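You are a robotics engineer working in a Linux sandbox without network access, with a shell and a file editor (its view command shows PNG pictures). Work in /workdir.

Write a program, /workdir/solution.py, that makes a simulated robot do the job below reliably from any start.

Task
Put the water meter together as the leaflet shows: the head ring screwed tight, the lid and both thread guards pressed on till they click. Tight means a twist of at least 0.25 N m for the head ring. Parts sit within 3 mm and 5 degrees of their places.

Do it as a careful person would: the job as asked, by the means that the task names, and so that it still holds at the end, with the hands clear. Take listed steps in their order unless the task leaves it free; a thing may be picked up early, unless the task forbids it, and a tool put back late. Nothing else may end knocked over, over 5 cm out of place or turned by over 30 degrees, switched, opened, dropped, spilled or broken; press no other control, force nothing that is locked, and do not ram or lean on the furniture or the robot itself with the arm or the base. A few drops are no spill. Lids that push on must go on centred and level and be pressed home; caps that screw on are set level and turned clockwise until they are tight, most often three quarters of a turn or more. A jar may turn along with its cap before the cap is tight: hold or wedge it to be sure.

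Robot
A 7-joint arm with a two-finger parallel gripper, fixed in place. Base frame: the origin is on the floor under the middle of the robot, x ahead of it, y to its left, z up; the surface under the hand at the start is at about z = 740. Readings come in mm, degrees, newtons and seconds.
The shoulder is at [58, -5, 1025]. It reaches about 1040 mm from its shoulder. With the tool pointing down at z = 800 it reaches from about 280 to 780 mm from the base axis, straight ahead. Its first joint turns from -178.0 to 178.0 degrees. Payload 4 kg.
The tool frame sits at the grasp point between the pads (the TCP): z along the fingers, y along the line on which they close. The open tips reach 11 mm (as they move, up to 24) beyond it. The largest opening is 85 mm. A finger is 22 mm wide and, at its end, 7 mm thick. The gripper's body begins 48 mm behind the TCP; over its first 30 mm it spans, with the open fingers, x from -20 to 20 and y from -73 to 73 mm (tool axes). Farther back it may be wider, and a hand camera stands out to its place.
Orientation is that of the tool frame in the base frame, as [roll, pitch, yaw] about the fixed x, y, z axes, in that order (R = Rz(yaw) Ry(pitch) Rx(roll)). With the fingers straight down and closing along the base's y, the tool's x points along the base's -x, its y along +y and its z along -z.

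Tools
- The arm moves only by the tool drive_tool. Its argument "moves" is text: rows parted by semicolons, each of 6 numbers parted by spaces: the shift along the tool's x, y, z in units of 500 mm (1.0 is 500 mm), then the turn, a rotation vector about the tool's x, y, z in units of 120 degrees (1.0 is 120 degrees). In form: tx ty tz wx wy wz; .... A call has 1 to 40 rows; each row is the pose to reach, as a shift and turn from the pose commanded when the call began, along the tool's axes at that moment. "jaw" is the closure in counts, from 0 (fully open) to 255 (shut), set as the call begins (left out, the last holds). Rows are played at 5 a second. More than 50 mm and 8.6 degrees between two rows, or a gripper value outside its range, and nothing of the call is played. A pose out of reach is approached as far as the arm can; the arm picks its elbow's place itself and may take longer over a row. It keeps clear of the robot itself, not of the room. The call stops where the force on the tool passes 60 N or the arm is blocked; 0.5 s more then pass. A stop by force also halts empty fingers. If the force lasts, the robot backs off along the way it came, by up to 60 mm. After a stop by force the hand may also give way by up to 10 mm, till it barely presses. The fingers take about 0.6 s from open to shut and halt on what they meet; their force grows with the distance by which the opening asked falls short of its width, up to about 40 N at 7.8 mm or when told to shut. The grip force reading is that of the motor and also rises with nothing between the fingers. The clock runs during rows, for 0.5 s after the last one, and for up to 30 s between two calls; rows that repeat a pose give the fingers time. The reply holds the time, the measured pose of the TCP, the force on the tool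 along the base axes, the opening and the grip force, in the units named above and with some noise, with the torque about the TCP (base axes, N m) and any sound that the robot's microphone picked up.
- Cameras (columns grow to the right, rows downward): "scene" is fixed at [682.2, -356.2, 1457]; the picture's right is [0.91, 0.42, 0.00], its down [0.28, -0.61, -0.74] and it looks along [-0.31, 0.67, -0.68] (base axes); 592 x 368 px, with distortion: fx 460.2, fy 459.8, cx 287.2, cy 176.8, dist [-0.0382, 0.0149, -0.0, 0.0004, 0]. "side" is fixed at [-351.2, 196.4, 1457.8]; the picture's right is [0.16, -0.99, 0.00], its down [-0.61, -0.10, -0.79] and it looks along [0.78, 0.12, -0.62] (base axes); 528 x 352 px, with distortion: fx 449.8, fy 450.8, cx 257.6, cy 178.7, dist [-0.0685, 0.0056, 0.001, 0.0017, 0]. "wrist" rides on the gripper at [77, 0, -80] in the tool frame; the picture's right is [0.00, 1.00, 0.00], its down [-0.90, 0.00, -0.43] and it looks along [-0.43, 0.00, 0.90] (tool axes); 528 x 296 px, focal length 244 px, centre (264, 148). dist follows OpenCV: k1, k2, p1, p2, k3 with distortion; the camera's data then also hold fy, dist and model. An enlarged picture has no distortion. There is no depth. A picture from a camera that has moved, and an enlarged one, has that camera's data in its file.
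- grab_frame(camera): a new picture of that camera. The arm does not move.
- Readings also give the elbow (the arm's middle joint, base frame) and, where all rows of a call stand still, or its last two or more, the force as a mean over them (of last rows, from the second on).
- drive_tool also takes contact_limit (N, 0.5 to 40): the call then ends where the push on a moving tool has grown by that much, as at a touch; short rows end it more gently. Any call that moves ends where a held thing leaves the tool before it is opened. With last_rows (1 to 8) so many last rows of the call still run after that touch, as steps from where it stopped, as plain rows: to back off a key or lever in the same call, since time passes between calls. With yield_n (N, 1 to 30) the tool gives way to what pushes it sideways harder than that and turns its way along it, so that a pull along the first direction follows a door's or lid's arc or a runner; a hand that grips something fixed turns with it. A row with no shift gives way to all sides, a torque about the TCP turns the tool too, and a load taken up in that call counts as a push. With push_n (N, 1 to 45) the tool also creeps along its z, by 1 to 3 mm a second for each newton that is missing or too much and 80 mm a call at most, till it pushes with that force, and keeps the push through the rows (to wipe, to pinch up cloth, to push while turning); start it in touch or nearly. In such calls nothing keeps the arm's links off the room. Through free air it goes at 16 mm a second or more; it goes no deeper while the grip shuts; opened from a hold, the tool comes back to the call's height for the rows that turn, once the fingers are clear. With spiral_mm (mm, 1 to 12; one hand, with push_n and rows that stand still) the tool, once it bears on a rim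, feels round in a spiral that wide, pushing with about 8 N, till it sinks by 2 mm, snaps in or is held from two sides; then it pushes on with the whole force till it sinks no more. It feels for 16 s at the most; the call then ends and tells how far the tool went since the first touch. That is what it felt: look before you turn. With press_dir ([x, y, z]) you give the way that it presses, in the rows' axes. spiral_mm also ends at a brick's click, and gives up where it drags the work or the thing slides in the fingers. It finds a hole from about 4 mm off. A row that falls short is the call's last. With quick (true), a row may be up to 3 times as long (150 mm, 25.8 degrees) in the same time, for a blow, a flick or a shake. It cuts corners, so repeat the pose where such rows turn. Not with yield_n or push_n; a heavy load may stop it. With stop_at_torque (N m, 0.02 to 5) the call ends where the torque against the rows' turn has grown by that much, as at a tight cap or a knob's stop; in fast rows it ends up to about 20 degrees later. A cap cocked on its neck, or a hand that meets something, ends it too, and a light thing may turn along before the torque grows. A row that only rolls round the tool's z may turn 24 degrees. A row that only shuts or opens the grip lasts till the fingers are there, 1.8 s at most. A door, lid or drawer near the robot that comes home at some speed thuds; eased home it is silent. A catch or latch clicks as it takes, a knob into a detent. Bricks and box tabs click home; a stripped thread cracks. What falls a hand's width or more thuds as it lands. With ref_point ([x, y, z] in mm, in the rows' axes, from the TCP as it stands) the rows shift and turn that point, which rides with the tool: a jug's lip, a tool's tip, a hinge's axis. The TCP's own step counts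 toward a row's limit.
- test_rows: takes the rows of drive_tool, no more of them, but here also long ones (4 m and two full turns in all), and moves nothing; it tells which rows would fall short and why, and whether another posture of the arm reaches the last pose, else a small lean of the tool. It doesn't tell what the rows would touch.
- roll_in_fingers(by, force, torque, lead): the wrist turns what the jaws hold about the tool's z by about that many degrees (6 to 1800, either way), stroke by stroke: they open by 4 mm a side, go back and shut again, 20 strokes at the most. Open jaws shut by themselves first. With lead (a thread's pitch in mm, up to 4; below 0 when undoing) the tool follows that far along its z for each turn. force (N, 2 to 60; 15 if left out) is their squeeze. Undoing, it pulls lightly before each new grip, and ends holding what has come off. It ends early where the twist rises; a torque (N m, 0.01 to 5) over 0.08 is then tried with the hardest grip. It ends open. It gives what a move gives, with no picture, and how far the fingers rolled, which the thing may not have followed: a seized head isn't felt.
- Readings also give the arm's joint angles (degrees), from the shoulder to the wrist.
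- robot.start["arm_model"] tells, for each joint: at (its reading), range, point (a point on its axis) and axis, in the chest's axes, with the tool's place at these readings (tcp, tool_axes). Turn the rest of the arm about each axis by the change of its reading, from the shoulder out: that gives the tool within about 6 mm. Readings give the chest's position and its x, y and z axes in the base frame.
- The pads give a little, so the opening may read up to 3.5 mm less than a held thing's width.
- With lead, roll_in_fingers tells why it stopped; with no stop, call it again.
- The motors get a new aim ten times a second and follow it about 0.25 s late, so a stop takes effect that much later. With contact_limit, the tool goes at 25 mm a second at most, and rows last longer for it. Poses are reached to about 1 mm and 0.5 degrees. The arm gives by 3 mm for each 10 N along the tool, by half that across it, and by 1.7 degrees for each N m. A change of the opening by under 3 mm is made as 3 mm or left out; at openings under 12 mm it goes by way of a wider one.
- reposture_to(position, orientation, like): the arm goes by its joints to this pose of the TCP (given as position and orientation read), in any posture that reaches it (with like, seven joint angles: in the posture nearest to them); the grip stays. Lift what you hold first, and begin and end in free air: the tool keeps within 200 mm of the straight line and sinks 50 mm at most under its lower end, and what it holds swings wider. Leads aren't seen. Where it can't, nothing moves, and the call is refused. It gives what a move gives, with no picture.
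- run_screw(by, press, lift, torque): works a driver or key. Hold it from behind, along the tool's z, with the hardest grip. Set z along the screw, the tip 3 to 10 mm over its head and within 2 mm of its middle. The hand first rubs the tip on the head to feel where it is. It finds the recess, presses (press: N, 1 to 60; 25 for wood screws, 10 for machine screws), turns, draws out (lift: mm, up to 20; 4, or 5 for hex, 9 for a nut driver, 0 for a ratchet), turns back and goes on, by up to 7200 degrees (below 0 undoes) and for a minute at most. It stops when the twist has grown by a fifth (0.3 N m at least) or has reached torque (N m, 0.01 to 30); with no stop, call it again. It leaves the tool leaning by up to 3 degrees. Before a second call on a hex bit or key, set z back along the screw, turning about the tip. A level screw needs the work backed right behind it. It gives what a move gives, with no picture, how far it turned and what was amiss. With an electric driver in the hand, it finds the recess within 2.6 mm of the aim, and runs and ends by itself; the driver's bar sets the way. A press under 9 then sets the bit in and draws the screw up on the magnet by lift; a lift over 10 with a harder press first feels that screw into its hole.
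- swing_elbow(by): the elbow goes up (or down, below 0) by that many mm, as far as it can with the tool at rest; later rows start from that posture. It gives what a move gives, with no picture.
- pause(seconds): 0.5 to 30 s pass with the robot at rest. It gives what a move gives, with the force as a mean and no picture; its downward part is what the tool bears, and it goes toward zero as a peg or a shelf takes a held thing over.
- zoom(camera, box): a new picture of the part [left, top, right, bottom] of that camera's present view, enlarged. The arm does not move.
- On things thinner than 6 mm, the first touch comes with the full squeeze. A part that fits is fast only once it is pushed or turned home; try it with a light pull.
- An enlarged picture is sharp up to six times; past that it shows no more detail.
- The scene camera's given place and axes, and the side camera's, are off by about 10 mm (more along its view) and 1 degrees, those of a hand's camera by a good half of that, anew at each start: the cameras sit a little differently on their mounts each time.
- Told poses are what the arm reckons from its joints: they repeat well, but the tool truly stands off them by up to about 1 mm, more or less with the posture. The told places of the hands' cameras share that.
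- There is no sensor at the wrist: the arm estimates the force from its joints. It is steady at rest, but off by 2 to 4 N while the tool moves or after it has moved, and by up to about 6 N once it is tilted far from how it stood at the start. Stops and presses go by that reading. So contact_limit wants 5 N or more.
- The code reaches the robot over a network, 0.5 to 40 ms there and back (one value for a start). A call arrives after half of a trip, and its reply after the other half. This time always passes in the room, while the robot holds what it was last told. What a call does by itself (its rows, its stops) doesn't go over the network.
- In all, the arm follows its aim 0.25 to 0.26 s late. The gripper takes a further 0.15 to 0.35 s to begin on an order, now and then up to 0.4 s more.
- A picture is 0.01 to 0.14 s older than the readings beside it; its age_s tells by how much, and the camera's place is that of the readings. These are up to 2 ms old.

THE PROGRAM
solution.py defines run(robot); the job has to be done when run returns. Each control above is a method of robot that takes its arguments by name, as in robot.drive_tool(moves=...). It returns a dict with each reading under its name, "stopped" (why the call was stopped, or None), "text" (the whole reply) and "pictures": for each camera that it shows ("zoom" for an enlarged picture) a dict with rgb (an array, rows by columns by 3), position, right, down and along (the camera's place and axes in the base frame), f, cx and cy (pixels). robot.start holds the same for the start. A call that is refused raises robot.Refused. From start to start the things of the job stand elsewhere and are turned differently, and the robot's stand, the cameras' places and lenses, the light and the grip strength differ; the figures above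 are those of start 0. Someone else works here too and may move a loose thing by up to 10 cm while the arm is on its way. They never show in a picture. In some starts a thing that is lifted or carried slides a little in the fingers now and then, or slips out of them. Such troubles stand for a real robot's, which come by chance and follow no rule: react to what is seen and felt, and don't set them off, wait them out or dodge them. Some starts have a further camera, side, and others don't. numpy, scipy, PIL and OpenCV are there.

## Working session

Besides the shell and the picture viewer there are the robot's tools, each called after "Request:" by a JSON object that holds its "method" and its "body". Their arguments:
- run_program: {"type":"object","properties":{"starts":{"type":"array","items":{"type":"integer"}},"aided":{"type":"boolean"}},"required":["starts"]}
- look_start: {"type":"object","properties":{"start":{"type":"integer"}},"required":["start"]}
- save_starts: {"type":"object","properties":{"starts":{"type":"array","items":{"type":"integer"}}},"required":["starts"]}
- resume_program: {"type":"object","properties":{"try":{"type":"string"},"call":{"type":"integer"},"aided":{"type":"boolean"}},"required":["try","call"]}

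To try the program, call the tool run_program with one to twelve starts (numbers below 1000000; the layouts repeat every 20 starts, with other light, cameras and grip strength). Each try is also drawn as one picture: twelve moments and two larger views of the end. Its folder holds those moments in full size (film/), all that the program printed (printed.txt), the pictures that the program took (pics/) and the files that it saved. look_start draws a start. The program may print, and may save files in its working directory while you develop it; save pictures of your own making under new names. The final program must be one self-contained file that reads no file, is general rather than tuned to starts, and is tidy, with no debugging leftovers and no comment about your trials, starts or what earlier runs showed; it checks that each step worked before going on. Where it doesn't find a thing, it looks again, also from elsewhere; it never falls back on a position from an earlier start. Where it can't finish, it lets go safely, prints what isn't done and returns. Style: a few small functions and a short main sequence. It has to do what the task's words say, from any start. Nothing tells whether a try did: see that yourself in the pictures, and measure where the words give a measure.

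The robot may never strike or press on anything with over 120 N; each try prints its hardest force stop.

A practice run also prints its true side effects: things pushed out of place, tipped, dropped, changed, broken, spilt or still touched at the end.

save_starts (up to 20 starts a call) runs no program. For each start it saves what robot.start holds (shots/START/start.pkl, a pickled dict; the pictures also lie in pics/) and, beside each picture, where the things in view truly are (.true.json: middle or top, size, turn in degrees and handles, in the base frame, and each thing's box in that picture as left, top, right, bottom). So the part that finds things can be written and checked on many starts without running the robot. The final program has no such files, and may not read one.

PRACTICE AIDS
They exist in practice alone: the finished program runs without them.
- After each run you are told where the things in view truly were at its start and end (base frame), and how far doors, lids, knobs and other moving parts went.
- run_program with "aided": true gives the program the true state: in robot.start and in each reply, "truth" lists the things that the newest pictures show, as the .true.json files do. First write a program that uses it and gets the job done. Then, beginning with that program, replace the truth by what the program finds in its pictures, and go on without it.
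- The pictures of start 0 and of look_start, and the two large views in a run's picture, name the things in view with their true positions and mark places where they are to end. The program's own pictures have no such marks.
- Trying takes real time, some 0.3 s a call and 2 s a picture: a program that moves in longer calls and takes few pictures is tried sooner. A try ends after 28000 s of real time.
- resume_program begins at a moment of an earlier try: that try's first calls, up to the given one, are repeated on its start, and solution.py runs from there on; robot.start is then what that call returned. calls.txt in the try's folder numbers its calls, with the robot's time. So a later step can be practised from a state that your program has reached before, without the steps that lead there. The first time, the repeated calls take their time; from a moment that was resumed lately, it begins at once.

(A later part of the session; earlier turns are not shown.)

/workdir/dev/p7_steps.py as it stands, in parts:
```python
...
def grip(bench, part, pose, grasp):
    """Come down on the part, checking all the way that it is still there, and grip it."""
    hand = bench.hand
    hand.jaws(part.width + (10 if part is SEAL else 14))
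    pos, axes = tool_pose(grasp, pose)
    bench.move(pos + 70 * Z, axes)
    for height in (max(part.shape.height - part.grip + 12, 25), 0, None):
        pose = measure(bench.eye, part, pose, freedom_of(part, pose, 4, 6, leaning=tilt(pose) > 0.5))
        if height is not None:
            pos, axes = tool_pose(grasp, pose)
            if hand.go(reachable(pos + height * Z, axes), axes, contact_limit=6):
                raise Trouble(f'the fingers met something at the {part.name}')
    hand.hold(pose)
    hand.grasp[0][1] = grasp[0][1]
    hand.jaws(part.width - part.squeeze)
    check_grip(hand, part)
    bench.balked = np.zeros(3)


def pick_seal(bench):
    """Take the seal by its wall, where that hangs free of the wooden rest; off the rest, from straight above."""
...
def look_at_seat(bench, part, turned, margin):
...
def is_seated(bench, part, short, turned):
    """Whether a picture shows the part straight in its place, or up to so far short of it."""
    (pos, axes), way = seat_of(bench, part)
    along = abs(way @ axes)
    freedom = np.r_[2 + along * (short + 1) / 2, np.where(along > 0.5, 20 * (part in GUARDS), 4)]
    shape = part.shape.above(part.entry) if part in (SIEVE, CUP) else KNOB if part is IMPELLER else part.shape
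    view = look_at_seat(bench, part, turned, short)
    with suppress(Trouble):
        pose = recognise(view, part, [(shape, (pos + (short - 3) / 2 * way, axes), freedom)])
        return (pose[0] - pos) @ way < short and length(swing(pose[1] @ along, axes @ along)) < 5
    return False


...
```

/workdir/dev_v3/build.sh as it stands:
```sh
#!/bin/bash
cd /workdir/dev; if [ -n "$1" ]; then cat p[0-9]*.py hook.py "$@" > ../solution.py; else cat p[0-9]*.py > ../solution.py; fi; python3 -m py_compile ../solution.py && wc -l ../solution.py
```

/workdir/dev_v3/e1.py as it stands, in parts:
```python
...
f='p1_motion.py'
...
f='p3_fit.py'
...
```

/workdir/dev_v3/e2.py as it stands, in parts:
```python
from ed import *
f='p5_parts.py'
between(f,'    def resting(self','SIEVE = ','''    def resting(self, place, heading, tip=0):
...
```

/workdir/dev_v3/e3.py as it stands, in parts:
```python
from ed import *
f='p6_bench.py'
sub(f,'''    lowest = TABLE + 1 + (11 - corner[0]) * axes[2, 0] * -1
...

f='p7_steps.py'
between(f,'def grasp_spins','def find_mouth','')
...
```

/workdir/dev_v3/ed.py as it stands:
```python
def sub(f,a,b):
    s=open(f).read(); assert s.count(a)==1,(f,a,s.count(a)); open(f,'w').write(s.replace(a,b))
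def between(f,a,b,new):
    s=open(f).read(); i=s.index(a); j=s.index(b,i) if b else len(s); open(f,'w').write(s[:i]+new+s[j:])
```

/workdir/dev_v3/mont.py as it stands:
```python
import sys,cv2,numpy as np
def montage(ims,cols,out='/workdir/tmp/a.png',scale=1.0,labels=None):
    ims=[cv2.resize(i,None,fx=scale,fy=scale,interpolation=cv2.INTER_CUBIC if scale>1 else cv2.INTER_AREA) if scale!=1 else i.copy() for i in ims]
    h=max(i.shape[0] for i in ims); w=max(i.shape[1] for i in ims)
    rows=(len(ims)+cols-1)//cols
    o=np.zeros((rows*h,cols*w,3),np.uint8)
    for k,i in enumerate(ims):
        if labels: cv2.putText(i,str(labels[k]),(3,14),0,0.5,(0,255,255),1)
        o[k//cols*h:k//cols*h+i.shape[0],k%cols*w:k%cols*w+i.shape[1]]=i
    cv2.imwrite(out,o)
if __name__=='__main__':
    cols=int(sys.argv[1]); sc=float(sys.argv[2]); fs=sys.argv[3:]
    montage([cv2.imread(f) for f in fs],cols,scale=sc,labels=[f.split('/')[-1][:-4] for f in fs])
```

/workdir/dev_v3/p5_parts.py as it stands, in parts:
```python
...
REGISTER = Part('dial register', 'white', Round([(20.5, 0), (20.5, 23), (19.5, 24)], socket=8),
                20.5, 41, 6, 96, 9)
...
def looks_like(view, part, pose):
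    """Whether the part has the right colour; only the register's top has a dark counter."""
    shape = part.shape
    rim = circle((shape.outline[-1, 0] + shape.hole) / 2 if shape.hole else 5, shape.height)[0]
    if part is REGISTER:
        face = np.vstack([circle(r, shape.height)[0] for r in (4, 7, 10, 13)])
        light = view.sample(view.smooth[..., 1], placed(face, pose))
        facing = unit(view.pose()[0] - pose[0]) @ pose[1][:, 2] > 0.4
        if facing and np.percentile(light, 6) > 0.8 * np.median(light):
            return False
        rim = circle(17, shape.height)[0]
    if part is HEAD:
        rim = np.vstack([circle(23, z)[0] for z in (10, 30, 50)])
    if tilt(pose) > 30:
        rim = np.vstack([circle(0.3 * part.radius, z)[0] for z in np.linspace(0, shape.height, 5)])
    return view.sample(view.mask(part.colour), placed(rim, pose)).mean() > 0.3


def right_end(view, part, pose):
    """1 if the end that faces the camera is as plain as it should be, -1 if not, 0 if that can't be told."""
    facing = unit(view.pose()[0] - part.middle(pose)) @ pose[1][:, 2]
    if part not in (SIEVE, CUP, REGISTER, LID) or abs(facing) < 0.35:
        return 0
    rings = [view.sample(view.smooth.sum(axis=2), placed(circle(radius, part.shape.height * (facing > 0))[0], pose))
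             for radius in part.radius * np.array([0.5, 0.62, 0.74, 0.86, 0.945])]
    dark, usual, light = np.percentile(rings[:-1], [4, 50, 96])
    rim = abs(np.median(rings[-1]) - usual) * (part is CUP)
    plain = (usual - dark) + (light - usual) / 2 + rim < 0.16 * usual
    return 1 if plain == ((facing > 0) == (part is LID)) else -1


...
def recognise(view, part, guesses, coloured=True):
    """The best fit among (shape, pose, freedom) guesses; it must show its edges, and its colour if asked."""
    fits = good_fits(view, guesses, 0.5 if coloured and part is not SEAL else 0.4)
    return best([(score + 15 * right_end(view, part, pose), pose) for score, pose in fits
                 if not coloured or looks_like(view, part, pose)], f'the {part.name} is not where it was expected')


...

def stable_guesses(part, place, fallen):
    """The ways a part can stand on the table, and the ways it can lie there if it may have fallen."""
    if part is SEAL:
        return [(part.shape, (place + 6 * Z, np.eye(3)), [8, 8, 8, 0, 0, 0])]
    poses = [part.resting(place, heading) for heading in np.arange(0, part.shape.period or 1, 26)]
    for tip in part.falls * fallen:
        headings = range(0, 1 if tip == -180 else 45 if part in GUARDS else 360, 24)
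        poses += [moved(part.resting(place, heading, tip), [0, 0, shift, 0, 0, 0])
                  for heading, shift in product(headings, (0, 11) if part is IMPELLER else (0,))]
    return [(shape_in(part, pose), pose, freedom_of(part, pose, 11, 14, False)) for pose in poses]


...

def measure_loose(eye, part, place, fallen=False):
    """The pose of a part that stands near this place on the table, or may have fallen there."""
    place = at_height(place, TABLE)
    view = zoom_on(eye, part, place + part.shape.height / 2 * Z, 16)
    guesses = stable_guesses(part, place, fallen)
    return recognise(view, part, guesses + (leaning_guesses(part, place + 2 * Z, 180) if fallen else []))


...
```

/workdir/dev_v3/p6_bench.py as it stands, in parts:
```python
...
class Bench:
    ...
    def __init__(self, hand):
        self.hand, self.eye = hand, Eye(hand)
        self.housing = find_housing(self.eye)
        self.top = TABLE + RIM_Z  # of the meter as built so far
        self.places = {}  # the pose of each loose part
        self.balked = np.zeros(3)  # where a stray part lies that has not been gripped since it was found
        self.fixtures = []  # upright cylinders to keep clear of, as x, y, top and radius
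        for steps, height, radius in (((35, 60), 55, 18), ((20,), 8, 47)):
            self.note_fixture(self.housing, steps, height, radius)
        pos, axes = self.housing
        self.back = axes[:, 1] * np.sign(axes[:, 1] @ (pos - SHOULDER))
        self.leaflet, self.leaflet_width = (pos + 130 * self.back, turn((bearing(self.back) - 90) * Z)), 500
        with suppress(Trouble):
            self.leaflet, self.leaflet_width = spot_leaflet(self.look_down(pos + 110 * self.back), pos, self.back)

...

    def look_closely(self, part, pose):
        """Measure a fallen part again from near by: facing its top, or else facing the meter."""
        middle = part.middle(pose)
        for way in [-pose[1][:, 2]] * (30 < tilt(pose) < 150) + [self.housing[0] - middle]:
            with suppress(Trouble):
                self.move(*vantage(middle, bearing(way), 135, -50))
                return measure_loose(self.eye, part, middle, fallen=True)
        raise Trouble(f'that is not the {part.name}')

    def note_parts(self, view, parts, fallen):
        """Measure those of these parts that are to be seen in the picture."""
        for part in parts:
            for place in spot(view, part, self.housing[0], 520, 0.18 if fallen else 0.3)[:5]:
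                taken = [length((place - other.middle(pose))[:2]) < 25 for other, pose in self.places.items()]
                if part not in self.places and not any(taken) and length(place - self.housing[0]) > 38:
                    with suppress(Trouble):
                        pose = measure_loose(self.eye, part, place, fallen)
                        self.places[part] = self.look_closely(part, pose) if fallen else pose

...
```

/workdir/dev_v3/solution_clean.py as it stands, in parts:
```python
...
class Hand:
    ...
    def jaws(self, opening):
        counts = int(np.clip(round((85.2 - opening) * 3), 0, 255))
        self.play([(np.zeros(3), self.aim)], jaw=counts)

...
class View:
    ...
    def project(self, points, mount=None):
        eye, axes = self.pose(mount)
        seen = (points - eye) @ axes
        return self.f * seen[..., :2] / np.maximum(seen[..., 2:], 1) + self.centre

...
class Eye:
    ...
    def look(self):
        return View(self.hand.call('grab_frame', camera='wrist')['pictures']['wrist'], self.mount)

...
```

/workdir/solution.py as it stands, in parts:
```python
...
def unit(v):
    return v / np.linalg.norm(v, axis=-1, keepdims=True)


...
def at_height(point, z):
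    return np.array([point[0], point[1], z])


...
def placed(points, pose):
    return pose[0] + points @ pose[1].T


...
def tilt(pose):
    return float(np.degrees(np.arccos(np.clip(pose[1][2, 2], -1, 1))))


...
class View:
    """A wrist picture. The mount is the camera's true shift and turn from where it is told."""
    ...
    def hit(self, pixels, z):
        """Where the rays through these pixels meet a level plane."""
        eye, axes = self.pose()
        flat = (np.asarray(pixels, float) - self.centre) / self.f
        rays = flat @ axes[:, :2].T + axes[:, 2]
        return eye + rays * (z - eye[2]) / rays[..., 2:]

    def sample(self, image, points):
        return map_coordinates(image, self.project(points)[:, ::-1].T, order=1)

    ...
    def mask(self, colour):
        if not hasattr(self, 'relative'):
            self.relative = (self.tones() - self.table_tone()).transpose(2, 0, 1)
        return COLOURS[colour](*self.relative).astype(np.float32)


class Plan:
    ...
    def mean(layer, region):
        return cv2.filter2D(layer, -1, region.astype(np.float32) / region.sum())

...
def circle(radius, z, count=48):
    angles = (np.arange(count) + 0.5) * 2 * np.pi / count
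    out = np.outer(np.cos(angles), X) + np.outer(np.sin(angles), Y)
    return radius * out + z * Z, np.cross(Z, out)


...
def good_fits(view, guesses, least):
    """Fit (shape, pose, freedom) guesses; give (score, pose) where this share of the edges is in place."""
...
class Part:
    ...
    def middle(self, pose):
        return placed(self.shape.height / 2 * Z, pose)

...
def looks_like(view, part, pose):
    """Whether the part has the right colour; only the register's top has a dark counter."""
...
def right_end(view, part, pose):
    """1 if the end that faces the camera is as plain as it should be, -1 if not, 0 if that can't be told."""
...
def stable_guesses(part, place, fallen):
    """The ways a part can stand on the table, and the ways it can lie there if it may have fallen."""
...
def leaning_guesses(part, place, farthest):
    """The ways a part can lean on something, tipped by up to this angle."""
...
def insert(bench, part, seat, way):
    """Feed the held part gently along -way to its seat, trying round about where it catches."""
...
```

View /tmp/m.png

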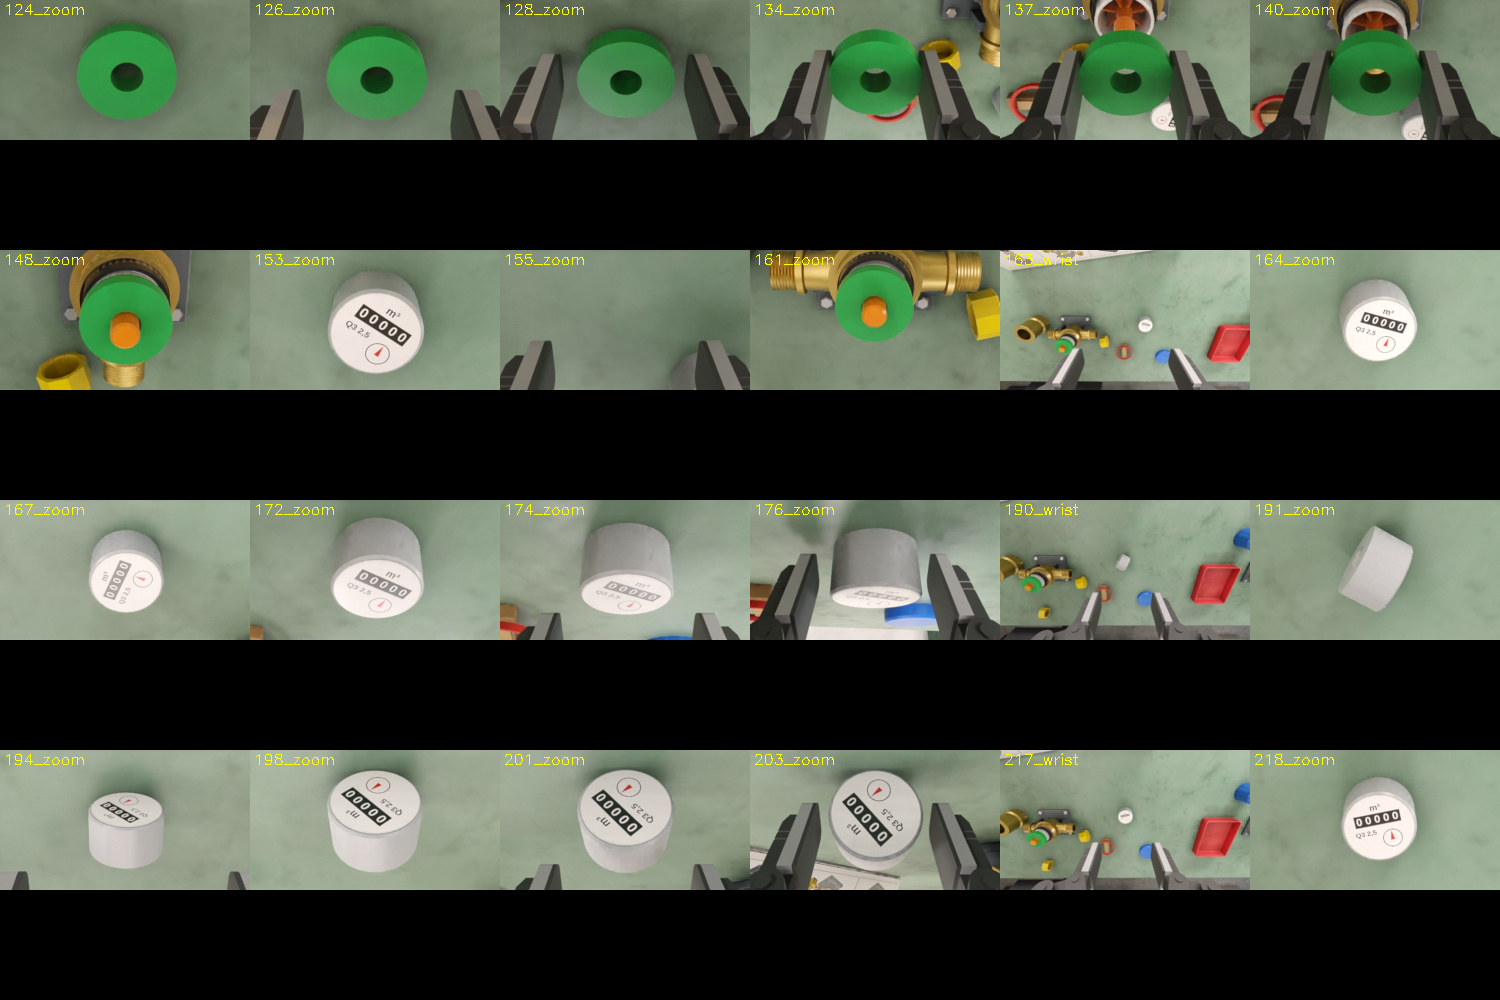

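```bash
cd /workdir; cat runs/043_start1905/pics/167_zoom.json; cat > dev/t31.py <<'E'
import sys,json,glob,os,cv2,numpy as np
sys.path.insert(0,'/workdir')
import importlib.util
def load(p):
    sp=importlib.util.spec_from_file_location('S'+str(abs(hash(p))),p); m=importlib.util.module_from_spec(sp); sys.modules[sp.name]=m; sp.loader.exec_module(m); return m
np.set_printoptions(precision=2,suppress=True,linewidth=200)
def view(S,f):
    j=json.load(open(f[:-4]+'.json')); j['rgb']=cv2.imread(f)[...,::-1].copy(); return S.View(j,np.zeros(6))
if __name__=='__main__':
    S=load('/workdir/solution.py')
    for n in sys.argv[2:]:
        v=view(S,f'{sys.argv[1]}/pics/{n}_zoom.png'); P=S.REGISTER
        h,w=v.rgb.shape[:2]; place=S.at_height(v.hit([w/2,h/2],752),740)
        g=S.stable_guesses(P,place,True)+S.leaning_guesses(P,place+2*S.Z,180)
        fits=sorted(S.good_fits(v,g,0.5),key=lambda f:-f[0])
        print('##',n)
        seen=set()
        for s,p in fits:
            k=round(S.tilt(p)/45)
            if k in seen: continue
            seen.add(k)
            face=np.vstack([S.circle(r,24)[0] for r in (4,7,10,13)]); L=v.sample(v.smooth[...,1],S.placed(face,p))
            print(round(s,1),'tilt',round(S.tilt(p)),P.middle(p),'looks',S.looks_like(v,P,p),'end',S.right_end(v,P,p),'ratio',round(np.percentile(L,6)/np.median(L),3))
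E
python3 dev/t31.py runs/043_start1905 164 167 218 221 269 272
```

```text
{"position": [532.9, -423.1, 967.0], "right": [-0.9951, -0.0994, -0.0025], "down": [-0.0905, 0.896, 0.4347], "along": [-0.0409, 0.4328, -0.9005], "f": 914.0, "cx": 258.4, "cy": 52.5, "age_s": 0.035}## 164
39.5 tilt 0 [ 517.28 -296.88  755.2 ] looks True end 1 ratio 0.57
32.0 tilt 180 [ 517.23 -296.88  753.96] looks True end -1 ratio 0.636
## 167
34.5 tilt 0 [ 518.18 -292.17  755.48] looks False end -1 ratio 0.846
20.5 tilt 180 [ 518.19 -292.25  754.57] looks True end -1 ratio 0.858
## 218
32.5 tilt 180 [ 522.75 -298.01  754.31] looks True end -1 ratio 0.582
31.5 tilt 2 [ 522.1 -298.   753.9] looks True end 1 ratio 0.585
## 221
42.5 tilt 0 [ 523.73 -293.78  755.66] looks False end -1 ratio 0.852
25.0 tilt 180 [ 523.71 -293.81  754.66] looks True end 1 ratio 0.852
## 269
34.0 tilt 0 [ 537.93 -285.14  754.87] looks True end 1 ratio 0.586
18.5 tilt 180 [ 537.27 -285.19  752.04] looks True end -1 ratio 0.841
## 272
36.0 tilt 0 [ 538.61 -281.14  755.59] looks False end 1 ratio 0.82
24.5 tilt 180 [ 538.63 -281.19  754.64] looks True end -1 ratio 0.838
```

```bash
cd /workdir; nproc; ls runs/*/data.pkl | wc -l; ls runs/*/data.pkl | sed 's/runs.//; s/.data.pkl//' | tail -70 | tr '\n' ' '; python3 - <<'E'
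import pickle
d=pickle.load(open('/workdir/runs/038_start44/data.pkl','rb'))
print(d.keys(), len(d['pics']), len(d['fits']))
print([k for k in d['pics'][10]]); print(d['pics'][10]['truth'][0])
print([(f[0],f[1]) for f in d['fits'][:40]])
E
```

```text
2
81
019_start0 020_start0 021_start0 022_start0 023_start0 024_start0 025_start0 026_start0 026_start1 026_start2 027_start3 027_start4 027_start5 027_start6 028_start10 028_start11 028_start12 028_start13 028_start14 028_start7 028_start8 028_start9 029_start3 029_start4 029_start5 030_start3 030_start4 030_start5 031_start11 031_start13 031_start15 031_start16 031_start17 031_start18 031_start19 031_start6 032_start23 032_start24 032_start26 032_start31 032_start37 032_start38 033_start25 033_start27 033_start28 033_start29 033_start30 033_start32 037_start33 037_start34 037_start35 037_start36 037_start39 037_start40 037_start41 037_start42 038_start43 038_start44 038_start45 038_start47 038_start48 038_start49 038_start50 038_start62 040_start102 040_start82 041_start25 041_start27 041_start28 041_start32 dict_keys(['pics', 'truth', 'housing', 'mount', 'fits', 'leaflet']) 106 85
['position', 'right', 'down', 'along', 'f', 'cx', 'cy', 'age_s', 'rgb', 'n', 'truth', 'hand']
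{'name': 'sieve basket', 'centre': [318.0, 531.0, 752.0], 'size': [42.0, 42.0, 25.0], 'yaw': -51.0, 'tilt': 0, 'foot_top_z': [740.0, 765.0]}
[(10, 'sieve basket measure_loose'), (11, 'measuring cup measure_loose'), (12, 'bearing plate measure_loose'), (13, 'dial register measure_loose'), (14, 'seal ring measure_loose'), (15, 'head ring measure_loose'), (16, 'dial lid measure_loose'), (17, 'thread guard measure_loose'), (19, 'impeller measure_loose NO'), (20, 'second thread guard measure_loose'), (22, 'impeller measure_loose NO'), (25, 'impeller measure_loose'), (26, 'sieve basket grip'), (27, 'sieve basket grip'), (28, 'sieve basket grip'), (29, 'sieve basket see_held'), (30, 'sieve basket see_held'), (31, 'sieve basket see_held'), (32, 'sieve basket is_seated'), (33, 'measuring cup grip'), (34, 'measuring cup grip'), (35, 'measuring cup grip'), (36, 'measuring cup see_held'), (37, 'measuring cup see_held'), (38, 'measuring cup see_held'), (39, 'measuring cup is_seated'), (40, 'impeller grip'), (41, 'impeller grip'), (42, 'impeller grip'), (43, 'impeller see_held'), (44, 'impeller see_held'), (45, 'impeller see_held'), (46, 'impeller is_seated'), (47, 'bearing plate grip'), (48, 'bearing plate grip'), (49, 'bearing plate grip'), (50, 'bearing plate see_held'), (51, 'bearing plate see_held'), (52, 'bearing plate see_held'), (53, 'bearing plate is_seated')]
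```

```bash
cd /workdir; cat > dev/t32.py <<'E'
import sys,glob,pickle,cv2,numpy as np
sys.path.insert(0,'/workdir/dev')
from t31 import load
S=load('/workdir/solution.py'); out=[]
names={p.name:p for p in S.PARTS}
for f in sorted(glob.glob('/workdir/runs/0[234]*/data.pkl')):
    run=f.split('/')[-2]
    if int(run[:3])<28: continue
    d=pickle.load(open(f,'rb'))
    for k,label,pose in d.get('fits',[]):
        if label.endswith(' NO'): continue
        name,fn=label.rsplit(' ',1)
        if name not in names: continue
        part=names[name]; p=dict(d['pics'][k]); 
        if p['rgb'].ndim<3: p['rgb']=cv2.imdecode(p['rgb'],1)
        v=S.View(p,d['mount'] if d['mount'] is not None else np.zeros(6))
        facing=S.unit(v.pose()[0]-part.middle(pose))@pose[1][:,2]
        r=dict(run=run,k=k,name=name,fn=fn,facing=facing,tilt=S.tilt(pose),pose=pose,T=[t['tilt'] for t in (p['truth'] or []) if t['name'] in name])
        shape=part.shape
        rim=S.circle((shape.outline[-1,0]+shape.hole)/2 if shape.hole else 5,shape.height)[0]
        if part is S.REGISTER:
            face=np.vstack([S.circle(q,shape.height)[0] for q in (4,7,10,13)]); L=v.sample(v.smooth[...,1],S.placed(face,pose))
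            r['ratio']=np.percentile(L,6)/np.median(L); rim=S.circle(17,shape.height)[0]
        if part is S.HEAD: rim=np.vstack([S.circle(23,z)[0] for z in (10,30,50)])
        if S.tilt(pose)>30: rim=np.vstack([S.circle(0.3*part.radius,z)[0] for z in np.linspace(0,shape.height,5)])
        r['col']=v.sample(v.mask(part.colour),S.placed(rim,pose)).mean()
        if part in (S.SIEVE,S.CUP,S.REGISTER,S.LID) and abs(facing)>=0.35:
            rings=[v.sample(v.smooth.sum(axis=2),S.placed(S.circle(q,shape.height*(facing>0))[0],pose)) for q in part.radius*np.array([0.5,0.62,0.74,0.86,0.945])]
            dark,usual,light=np.percentile(rings[:-1],[4,50,96]); rr=abs(np.median(rings[-1])-usual)*(part is S.CUP)
            r['c']=((usual-dark)+(light-usual)/2+rr)/usual
        out.append(r)
pickle.dump(out,open('/workdir/tmp/ends.pkl','wb'))
E
time python3 dev/t32.py; python3 - <<'E'
import pickle,numpy as np
np.set_printoptions(precision=3,suppress=True,linewidth=200)
D=pickle.load(open('/workdir/tmp/ends.pkl','rb'))
Q=[0,1,5,25,50,75,95,100]
for n in ('sieve basket','measuring cup','dial register','dial lid'):
    for top in (1,0):
        for fns in (('measure_loose',),('grip','see_held'),('is_seated',)):
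            c=[r['c'] for r in D if r['name']==n and 'c' in r and (r['facing']>0)==top and r['fn'] in fns]
            if c: print(n,'top' if top else 'foot',fns,len(c),np.percentile(c,Q))
for fns in (('measure_loose',),('grip','see_held'),('is_seated',)):
    c=[r['ratio'] for r in D if 'ratio' in r and r['facing']>0.4 and r['fn'] in fns]; print('ratio',fns,len(c),np.percentile(c,[0,50,75,95,99,100]))
for n in sorted({r['name'] for r in D}):
    for fns in (('measure_loose',),('grip',),('is_seated',)):
        c=[r['col'] for r in D if r['name']==n and r['fn'] in fns]
        if c: print('col',n,fns,len(c),np.percentile(c,[0,1,5,25,50]))
E
```

```text
sieve basket top ('measure_loose',) 90 [0.408 0.413 0.473 0.607 0.724 0.943 1.584 2.111]
sieve basket top ('grip', 'see_held') 303 [0.331 0.361 0.423 0.494 0.583 0.72  1.184 1.691]
sieve basket top ('is_seated',) 41 [0.398 0.412 0.442 0.463 0.53  0.588 0.921 1.559]
sieve basket foot ('measure_loose',) 16 [0.032 0.034 0.041 0.058 0.092 1.115 1.639 1.685]
sieve basket foot ('grip', 'see_held') 13 [0.02  0.021 0.025 0.076 0.125 0.72  0.783 0.822]
measuring cup top ('measure_loose',) 78 [0.225 0.292 0.458 0.573 0.667 0.728 0.838 1.951]
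measuring cup top ('grip', 'see_held') 306 [0.045 0.057 0.468 0.593 0.674 0.75  0.827 0.925]
measuring cup top ('is_seated',) 39 [0.494 0.499 0.514 0.561 0.615 0.681 0.747 0.773]
measuring cup foot ('measure_loose',) 14 [0.015 0.015 0.016 0.019 0.022 0.056 0.177 0.18 ]
measuring cup foot ('grip', 'see_held') 15 [0.01  0.011 0.012 0.047 0.071 0.096 0.25  0.251]
dial register top ('measure_loose',) 75 [0.199 0.215 0.245 0.331 0.375 0.473 0.701 1.008]
dial register top ('grip', 'see_held') 264 [0.075 0.167 0.247 0.439 0.518 0.584 0.645 0.676]
dial register top ('is_seated',) 47 [0.36  0.372 0.401 0.474 0.507 0.535 0.589 0.611]
dial register foot ('measure_loose',) 13 [0.007 0.007 0.008 0.011 0.012 0.018 0.02  0.021]
dial register foot ('grip', 'see_held') 15 [0.018 0.018 0.018 0.033 0.066 0.117 0.188 0.233]
dial lid top ('measure_loose',) 81 [0.021 0.022 0.026 0.033 0.037 0.048 1.01  1.016]
dial lid top ('grip', 'see_held') 225 [0.028 0.033 0.042 0.081 0.141 0.187 0.257 0.313]
dial lid top ('is_seated',) 25 [0.032 0.033 0.033 0.036 0.041 0.047 0.05  0.053]
dial lid foot ('measure_loose',) 11 [0.188 0.19  0.195 0.221 0.242 0.268 0.351 0.395]
dial lid foot ('grip', 'see_held') 4 [0.298 0.298 0.3   0.308 0.352 0.416 0.477 0.492]
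ratio ('measure_loose',) 74 [0.    0.524 0.617 0.742 0.764 0.767]
ratio ('grip', 'see_held') 264 [0.338 0.45  0.513 0.727 0.857 0.939]
ratio ('is_seated',) 47 [0.379 0.437 0.453 0.495 0.499 0.5  ]
col bearing plate ('measure_loose',) 85 [0.48  0.742 0.897 1.    1.   ]
col bearing plate ('grip',) 154 [0.    0.369 0.778 1.    1.   ]
col bearing plate ('is_seated',) 37 [1. 1. 1. 1. 1.]
col dial lid ('measure_loose',) 92 [0.625 0.663 0.731 1.    1.   ]
col dial lid ('grip',) 136 [0. 0. 0. 1. 1.]
col dial lid ('is_seated',) 25 [1. 1. 1. 1. 1.]
col dial register ('measure_loose',) 93 [0.562 0.62  0.646 0.977 1.   ]
col dial register ('grip',) 160 [0.002 0.149 0.805 1.    1.   ]
col dial register ('is_seated',) 47 [1. 1. 1. 1. 1.]
col head ring ('measure_loose',) 107 [0.449 0.481 0.764 0.923 0.961]
col head ring ('grip',) 135 [0.005 0.26  0.724 0.854 0.938]
col head ring ('is_seated',) 26 [0.759 0.759 0.759 0.772 0.778]
col impeller ('measure_loose',) 104 [0.371 0.386 0.707 0.933 0.972]
col impeller ('grip',) 166 [0.002 0.146 0.315 0.877 0.972]
col impeller ('is_seated',) 39 [0.938 0.938 0.96  1.    1.   ]
col measuring cup ('measure_loose',) 103 [0.415 0.457 0.604 1.    1.   ]
col measuring cup ('grip',) 190 [0.266 0.712 0.912 1.    1.   ]
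col measuring cup ('is_seated',) 39 [1. 1. 1. 1. 1.]
col seal ring ('measure_loose',) 101 [0.383 0.486 0.604 1.    1.   ]
col seal ring ('grip',) 150 [0.812 0.833 0.834 0.854 0.875]
col second thread guard ('measure_loose',) 119 [0.351 0.468 0.658 1.    1.   ]
col second thread guard ('grip',) 135 [0.    0.    0.    0.837 1.   ]
col second thread guard ('is_seated',) 24 [0.309 0.396 0.725 1.    1.   ]
col sieve basket ('measure_loose',) 125 [0.    0.318 0.376 0.688 0.878]
col sieve basket ('grip',) 184 [0.    0.    0.074 0.58  0.927]
col sieve basket ('is_seated',) 41 [0.542 0.558 0.641 1.    1.   ]
col thread guard ('measure_loose',) 77 [0.326 0.513 0.762 1.    1.   ]
col thread guard ('grip',) 128 [0.    0.    0.    0.818 1.   ]
col thread guard ('is_seated',) 25 [1. 1. 1. 1. 1.]
real	1m10.517s
user	1m8.175s
sys	0m0.850s
```

```bash
cd /workdir; cat > dev/rec.py <<'E'
import cv2,numpy as np,glob,os,sys
num=lambda f:int(os.path.basename(f).split('_')[0])
rows=[]
for r in sys.argv[1:]:
    fs=sorted(glob.glob(r+'/pics/*.png'),key=num)
    W=[i for i,f in enumerate(fs) if f.endswith('wrist.png') and num(f)>60]
    W=[i for i in W if not any(0<i-j<4 for j in W)]
    print(r,[num(fs[i]) for i in W])
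    for i in W:
        T=[]
        for f in fs[i-4:i+3]:
            im=cv2.resize(cv2.imread(f),(220,124),interpolation=cv2.INTER_AREA)
            cv2.putText(im,(r.split('start')[1]+' ' if not T else '')+str(num(f)),(3,12),0,0.45,(0,255,255),1); T.append(im)
        rows.append(np.hstack(T))
if rows: cv2.imwrite('/tmp/m.png',np.vstack(rows))
E
python3 dev/rec.py runs/042_* $(ls -d runs/043_* | grep -v 1905)
```

```text
runs/042_start1058 [402, 430, 467, 493]
runs/042_start1179 [107]
runs/042_start1300 []
runs/042_start211 []
runs/042_start332 []
runs/042_start453 []
runs/042_start574 [352]
runs/042_start695 [272]
runs/042_start816 [162, 276]
runs/042_start937 []
runs/043_start1421 []
runs/043_start1542 [255, 420, 450]
runs/043_start1663 []
runs/043_start1784 []
runs/043_start2026 []
runs/043_start2147 [64, 195, 306]
runs/043_start2268 []
runs/043_start2389 []
runs/043_start2510 [159, 194]
```

View /tmp/m.png

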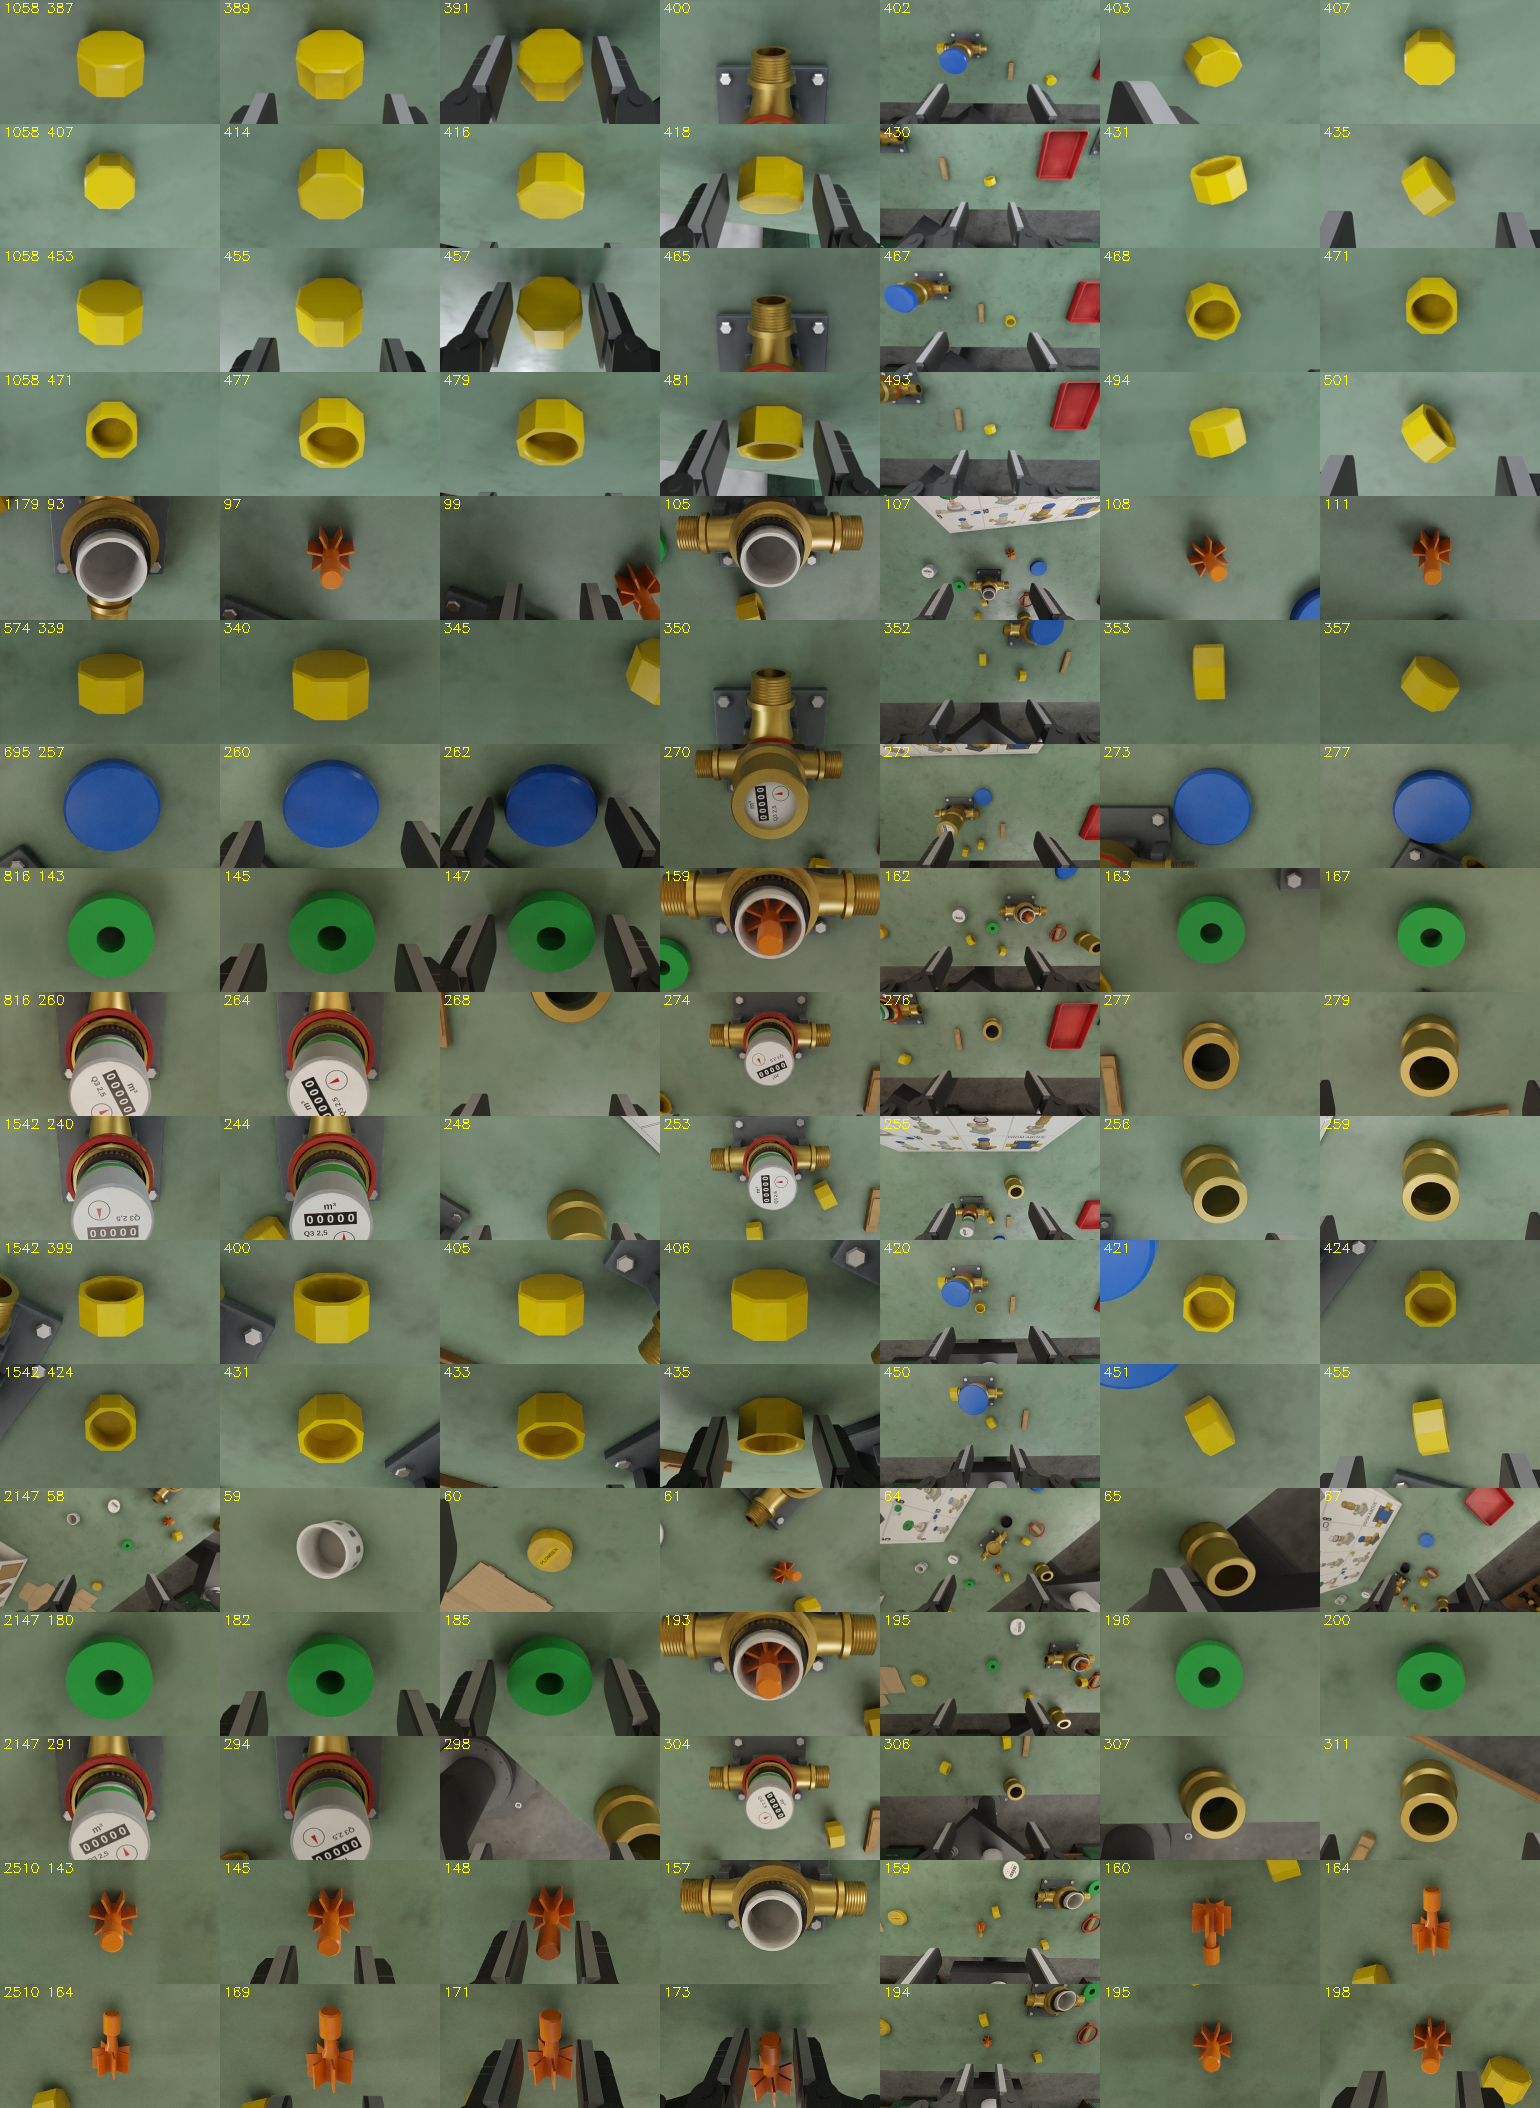

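```bash
cd /workdir; mkdir -p dev_v4 && cp dev/p[0-9]*.py dev_v4/ && cd dev && python3 - <<'E'
from ed import *
f='p5_parts.py'
sub(f,'''"""Whether the part has the right colour; only the register's top has a dark counter."""''',
      '''"""Whether the part has the right colour; only the register's top has a counter, which glare makes faint."""''')
sub(f,"> 0.8 * np.median(light)","> 0.93 * np.median(light)")
sub(f,"+ rim < 0.16 * usual","+ rim < (0.07 if part is REGISTER else 0.16) * usual")
sub(f,'''def stable_guesses(part, place, fallen):
    """The ways a part can stand on the table, and the ways it can lie there if it may have fallen."""''',
'''def stable_guesses(part, place, farthest):
    """The ways a part can stand on the table, or lie there tipped by up to this angle."""''')
sub(f,"    for tip in part.falls * fallen:\n","    for tip in [tip for tip in part.falls if -tip <= farthest]:\n")
sub(f,'''def measure_loose(eye, part, place, fallen=False):
    """The pose of a part that stands near this place on the table, or may have fallen there."""''',
'''def measure_loose(eye, part, place, farthest):
    """The pose of a part near this place on the table, which may be tipped by up to this angle."""''')
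sub(f,'''    guesses = stable_guesses(part, place, fallen)
    return recognise(view, part, guesses + (leaning_guesses(part, place + 2 * Z, 180) if fallen else []))''',
'''    guesses = stable_guesses(part, place, farthest)
    return recognise(view, part, guesses + (leaning_guesses(part, place + 2 * Z, farthest) if farthest else []))''')
f='p6_bench.py'
sub(f,'''        self.balked = np.zeros(3)''','''        self.handled = set()  # the parts that the fingers have gripped or pushed
        self.balked = np.zeros(3)''')
sub(f,'''    def look_closely(self, part, pose):''','''    def farthest_tip(self, part):
        """How far a stray part may have tipped; only one that was handled can be upside down."""
        return 180 if part in self.handled else 100

    def look_closely(self, part, pose):''')
sub(f,"measure_loose(self.eye, part, middle, fallen=True)","measure_loose(self.eye, part, middle, self.farthest_tip(part))")
sub(f,"measure_loose(self.eye, part, place, fallen)","measure_loose(self.eye, part, place, self.farthest_tip(part) if fallen else 0)")
f='p7_steps.py'
sub(f,'''    hand.grasp[0][1] = grasp[0][1]
''','''    hand.grasp[0][1] = grasp[0][1]
    bench.handled.add(part)
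''')
sub(f,'''    bench.balked = np.zeros(3)
    hand.jaws(0)
''','''    bench.balked = np.zeros(3)
    bench.handled.add(part)
    hand.jaws(0)
''')
sub(f,'''"""Whether a picture shows the part straight in its place, or up to so far short of it."""''',
      '''"""Whether the part is straight in its place, or up to so far short of it; glare may need a second look."""''')
sub(f,'''    view = look_at_seat(bench, part, turned, short)
    with suppress(Trouble):
        pose = recognise(view, part, [(shape, (pos + (short - 3) / 2 * way, axes), freedom)])
        return (pose''','''    for aside in (0, -35):
        view = look_at_seat(bench, part, turned + aside, short)
        with suppress(Trouble):
            pose = recognise(view, part, [(shape, (pos + (short - 3) / 2 * way, axes), freedom)])
            return (pose''')
E
./build.sh; diff ../dev_v3/solution_clean.py ../solution.py | grep '^>' | awk '{print length($0)}' | sort -n | tail -1
cat > t33.py <<'E'
import sys,glob,os,cv2,numpy as np
from t31 import load,view
from mont import montage
N=load('/workdir/solution.py'); O=load('/workdir/dev_v3/solution_clean.py')
num=lambda f:int(os.path.basename(f).split('_')[0])
fs=sorted(glob.glob('/workdir/runs/043_start1905/pics/*.png'),key=num)
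W=[i for i,f in enumerate(fs) if f.endswith('wrist.png') and num(f)>160]
pick=[fs[i+k] for i in W for k in (1,2) if i+k<len(fs) and fs[i+k].endswith('zoom.png')]
pick=pick[:24]+pick[24::5]
ims=[];L=[]
for f in pick[int(sys.argv[1])::2]:
    res=[]
    v=view(N,f); P=N.REGISTER; h,w=v.rgb.shape[:2]; place=N.at_height(v.hit([w/2,h/2],755),740)
    fits=N.good_fits(v,N.stable_guesses(P,place,180)+N.leaning_guesses(P,place+2*N.Z,180),0.5)
    for S in (O,N):
        c=[(s+15*S.right_end(v,S.REGISTER,p),p) for s,p in fits if S.looks_like(v,S.REGISTER,p)]
        res.append(max(c,key=lambda x:x[0])[1] if c else None)
    im=v.rgb[...,::-1].copy()
    if res[1] is not None:
        a,b=v.project(N.placed(np.array([[0,0,12.],[0,0,50]]),res[1])).astype(int); cv2.arrowedLine(im,tuple(map(int,a)),tuple(map(int,b)),(0,0,255),2)
    ims.append(im); L.append(f"{num(f)} old {res[0] and round(N.tilt(res[0]))} new {res[1] and round(N.tilt(res[1]))}")
montage(ims,7,f'/tmp/h{sys.argv[1]}.png',0.4,L)
E
(python3 t33.py 0 & python3 t33.py 1; wait); python3 -c "
import cv2,numpy as np; cv2.imwrite('/tmp/m.png',np.vstack([cv2.imread(f'/tmp/h{k}.png') for k in (0,1)]))"
```

```text
1542 ../solution.py
114
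```

View /tmp/m.png

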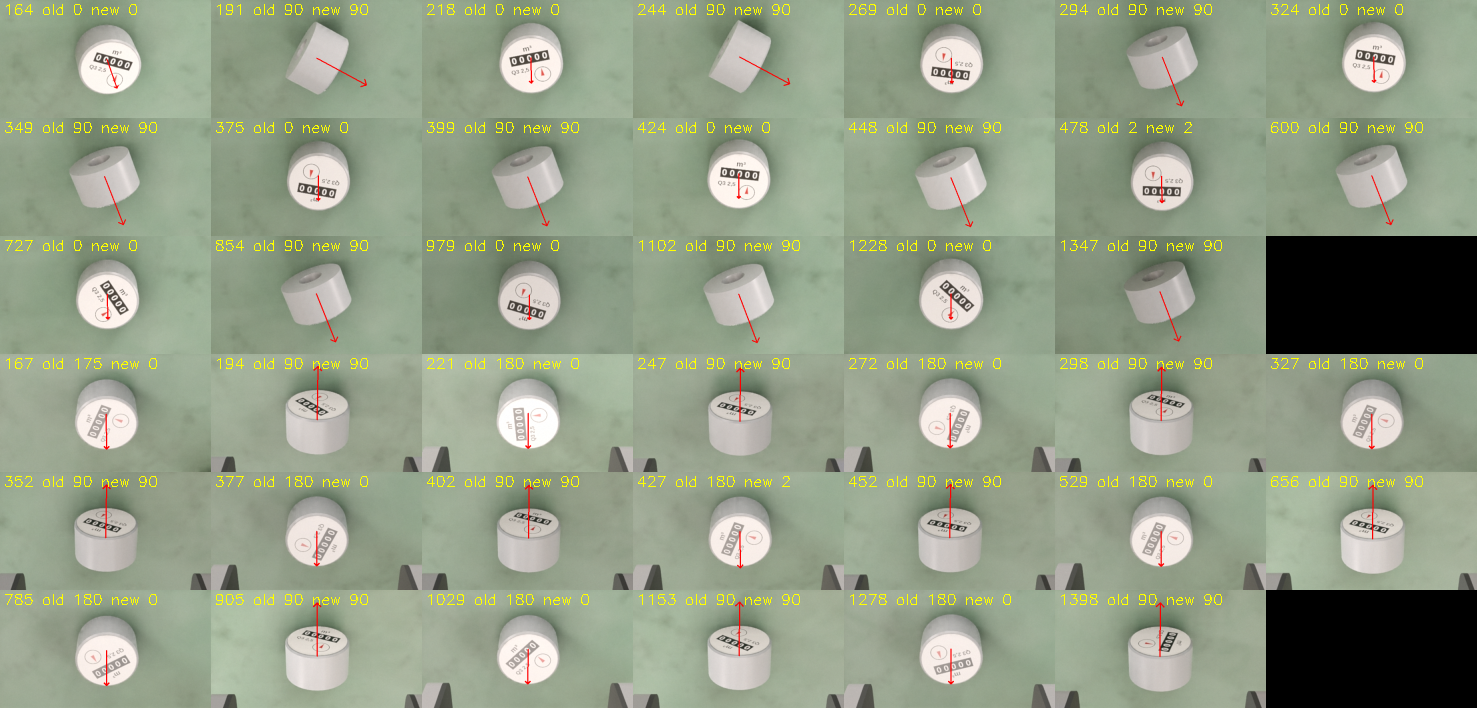

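```bash
cd /workdir; diff dev_v3/solution_clean.py solution.py; python3 -m pyflakes solution.py 2>&1 | head
```

```text
757c757
<     """Whether the part has the right colour; only the register's top has a dark counter."""
---
>     """Whether the part has the right colour; only the register's top has a counter, which glare makes faint."""
764c764
<         if facing and np.percentile(light, 6) > 0.8 * np.median(light):
---
>         if facing and np.percentile(light, 6) > 0.93 * np.median(light):
783c783
<     plain = (usual - dark) + (light - usual) / 2 + rim < 0.16 * usual
---
>     plain = (usual - dark) + (light - usual) / 2 + rim < (0.07 if part is REGISTER else 0.16) * usual
814,815c814,815
< def stable_guesses(part, place, fallen):
<     """The ways a part can stand on the table, and the ways it can lie there if it may have fallen."""
---
> def stable_guesses(part, place, farthest):
>     """The ways a part can stand on the table, or lie there tipped by up to this angle."""
819c819
<     for tip in part.falls * fallen:
---
>     for tip in [tip for tip in part.falls if -tip <= farthest]:
835,836c835,836
< def measure_loose(eye, part, place, fallen=False):
<     """The pose of a part that stands near this place on the table, or may have fallen there."""
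---
> def measure_loose(eye, part, place, farthest):
>     """The pose of a part near this place on the table, which may be tipped by up to this angle."""
839,840c839,840
<     guesses = stable_guesses(part, place, fallen)
<     return recognise(view, part, guesses + (leaning_guesses(part, place + 2 * Z, 180) if fallen else []))
---
>     guesses = stable_guesses(part, place, farthest)
>     return recognise(view, part, guesses + (leaning_guesses(part, place + 2 * Z, farthest) if farthest else []))
922a923
>         self.handled = set()  # the parts that the fingers have gripped or pushed
1077a1079,1082
>     def farthest_tip(self, part):
>         """How far a stray part may have tipped; only one that was handled can be upside down."""
>         return 180 if part in self.handled else 100
> 
1084c1089
<                 return measure_loose(self.eye, part, middle, fallen=True)
---
>                 return measure_loose(self.eye, part, middle, self.farthest_tip(part))
1094c1099
<                         pose = measure_loose(self.eye, part, place, fallen)
---
>                         pose = measure_loose(self.eye, part, place, self.farthest_tip(part) if fallen else 0)
1146a1152
>     bench.handled.add(part)
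1302c1308
<     """Whether a picture shows the part straight in its place, or up to so far short of it."""
---
>     """Whether the part is straight in its place, or up to so far short of it; glare may need a second look."""
1307,1310c1313,1317
<     view = look_at_seat(bench, part, turned, short)
<     with suppress(Trouble):
<         pose = recognise(view, part, [(shape, (pos + (short - 3) / 2 * way, axes), freedom)])
<         return (pose[0] - pos) @ way < short and length(swing(pose[1] @ along, axes @ along)) < 5
---
>     for aside in (0, -35):
>         view = look_at_seat(bench, part, turned + aside, short)
>         with suppress(Trouble):
>             pose = recognise(view, part, [(shape, (pos + (short - 3) / 2 * way, axes), freedom)])
>             return (pose[0] - pos) @ way < short and length(swing(pose[1] @ along, axes @ along)) < 5
1358a1366
>     bench.handled.add(part)
python3.13: No module named pyflakes
```

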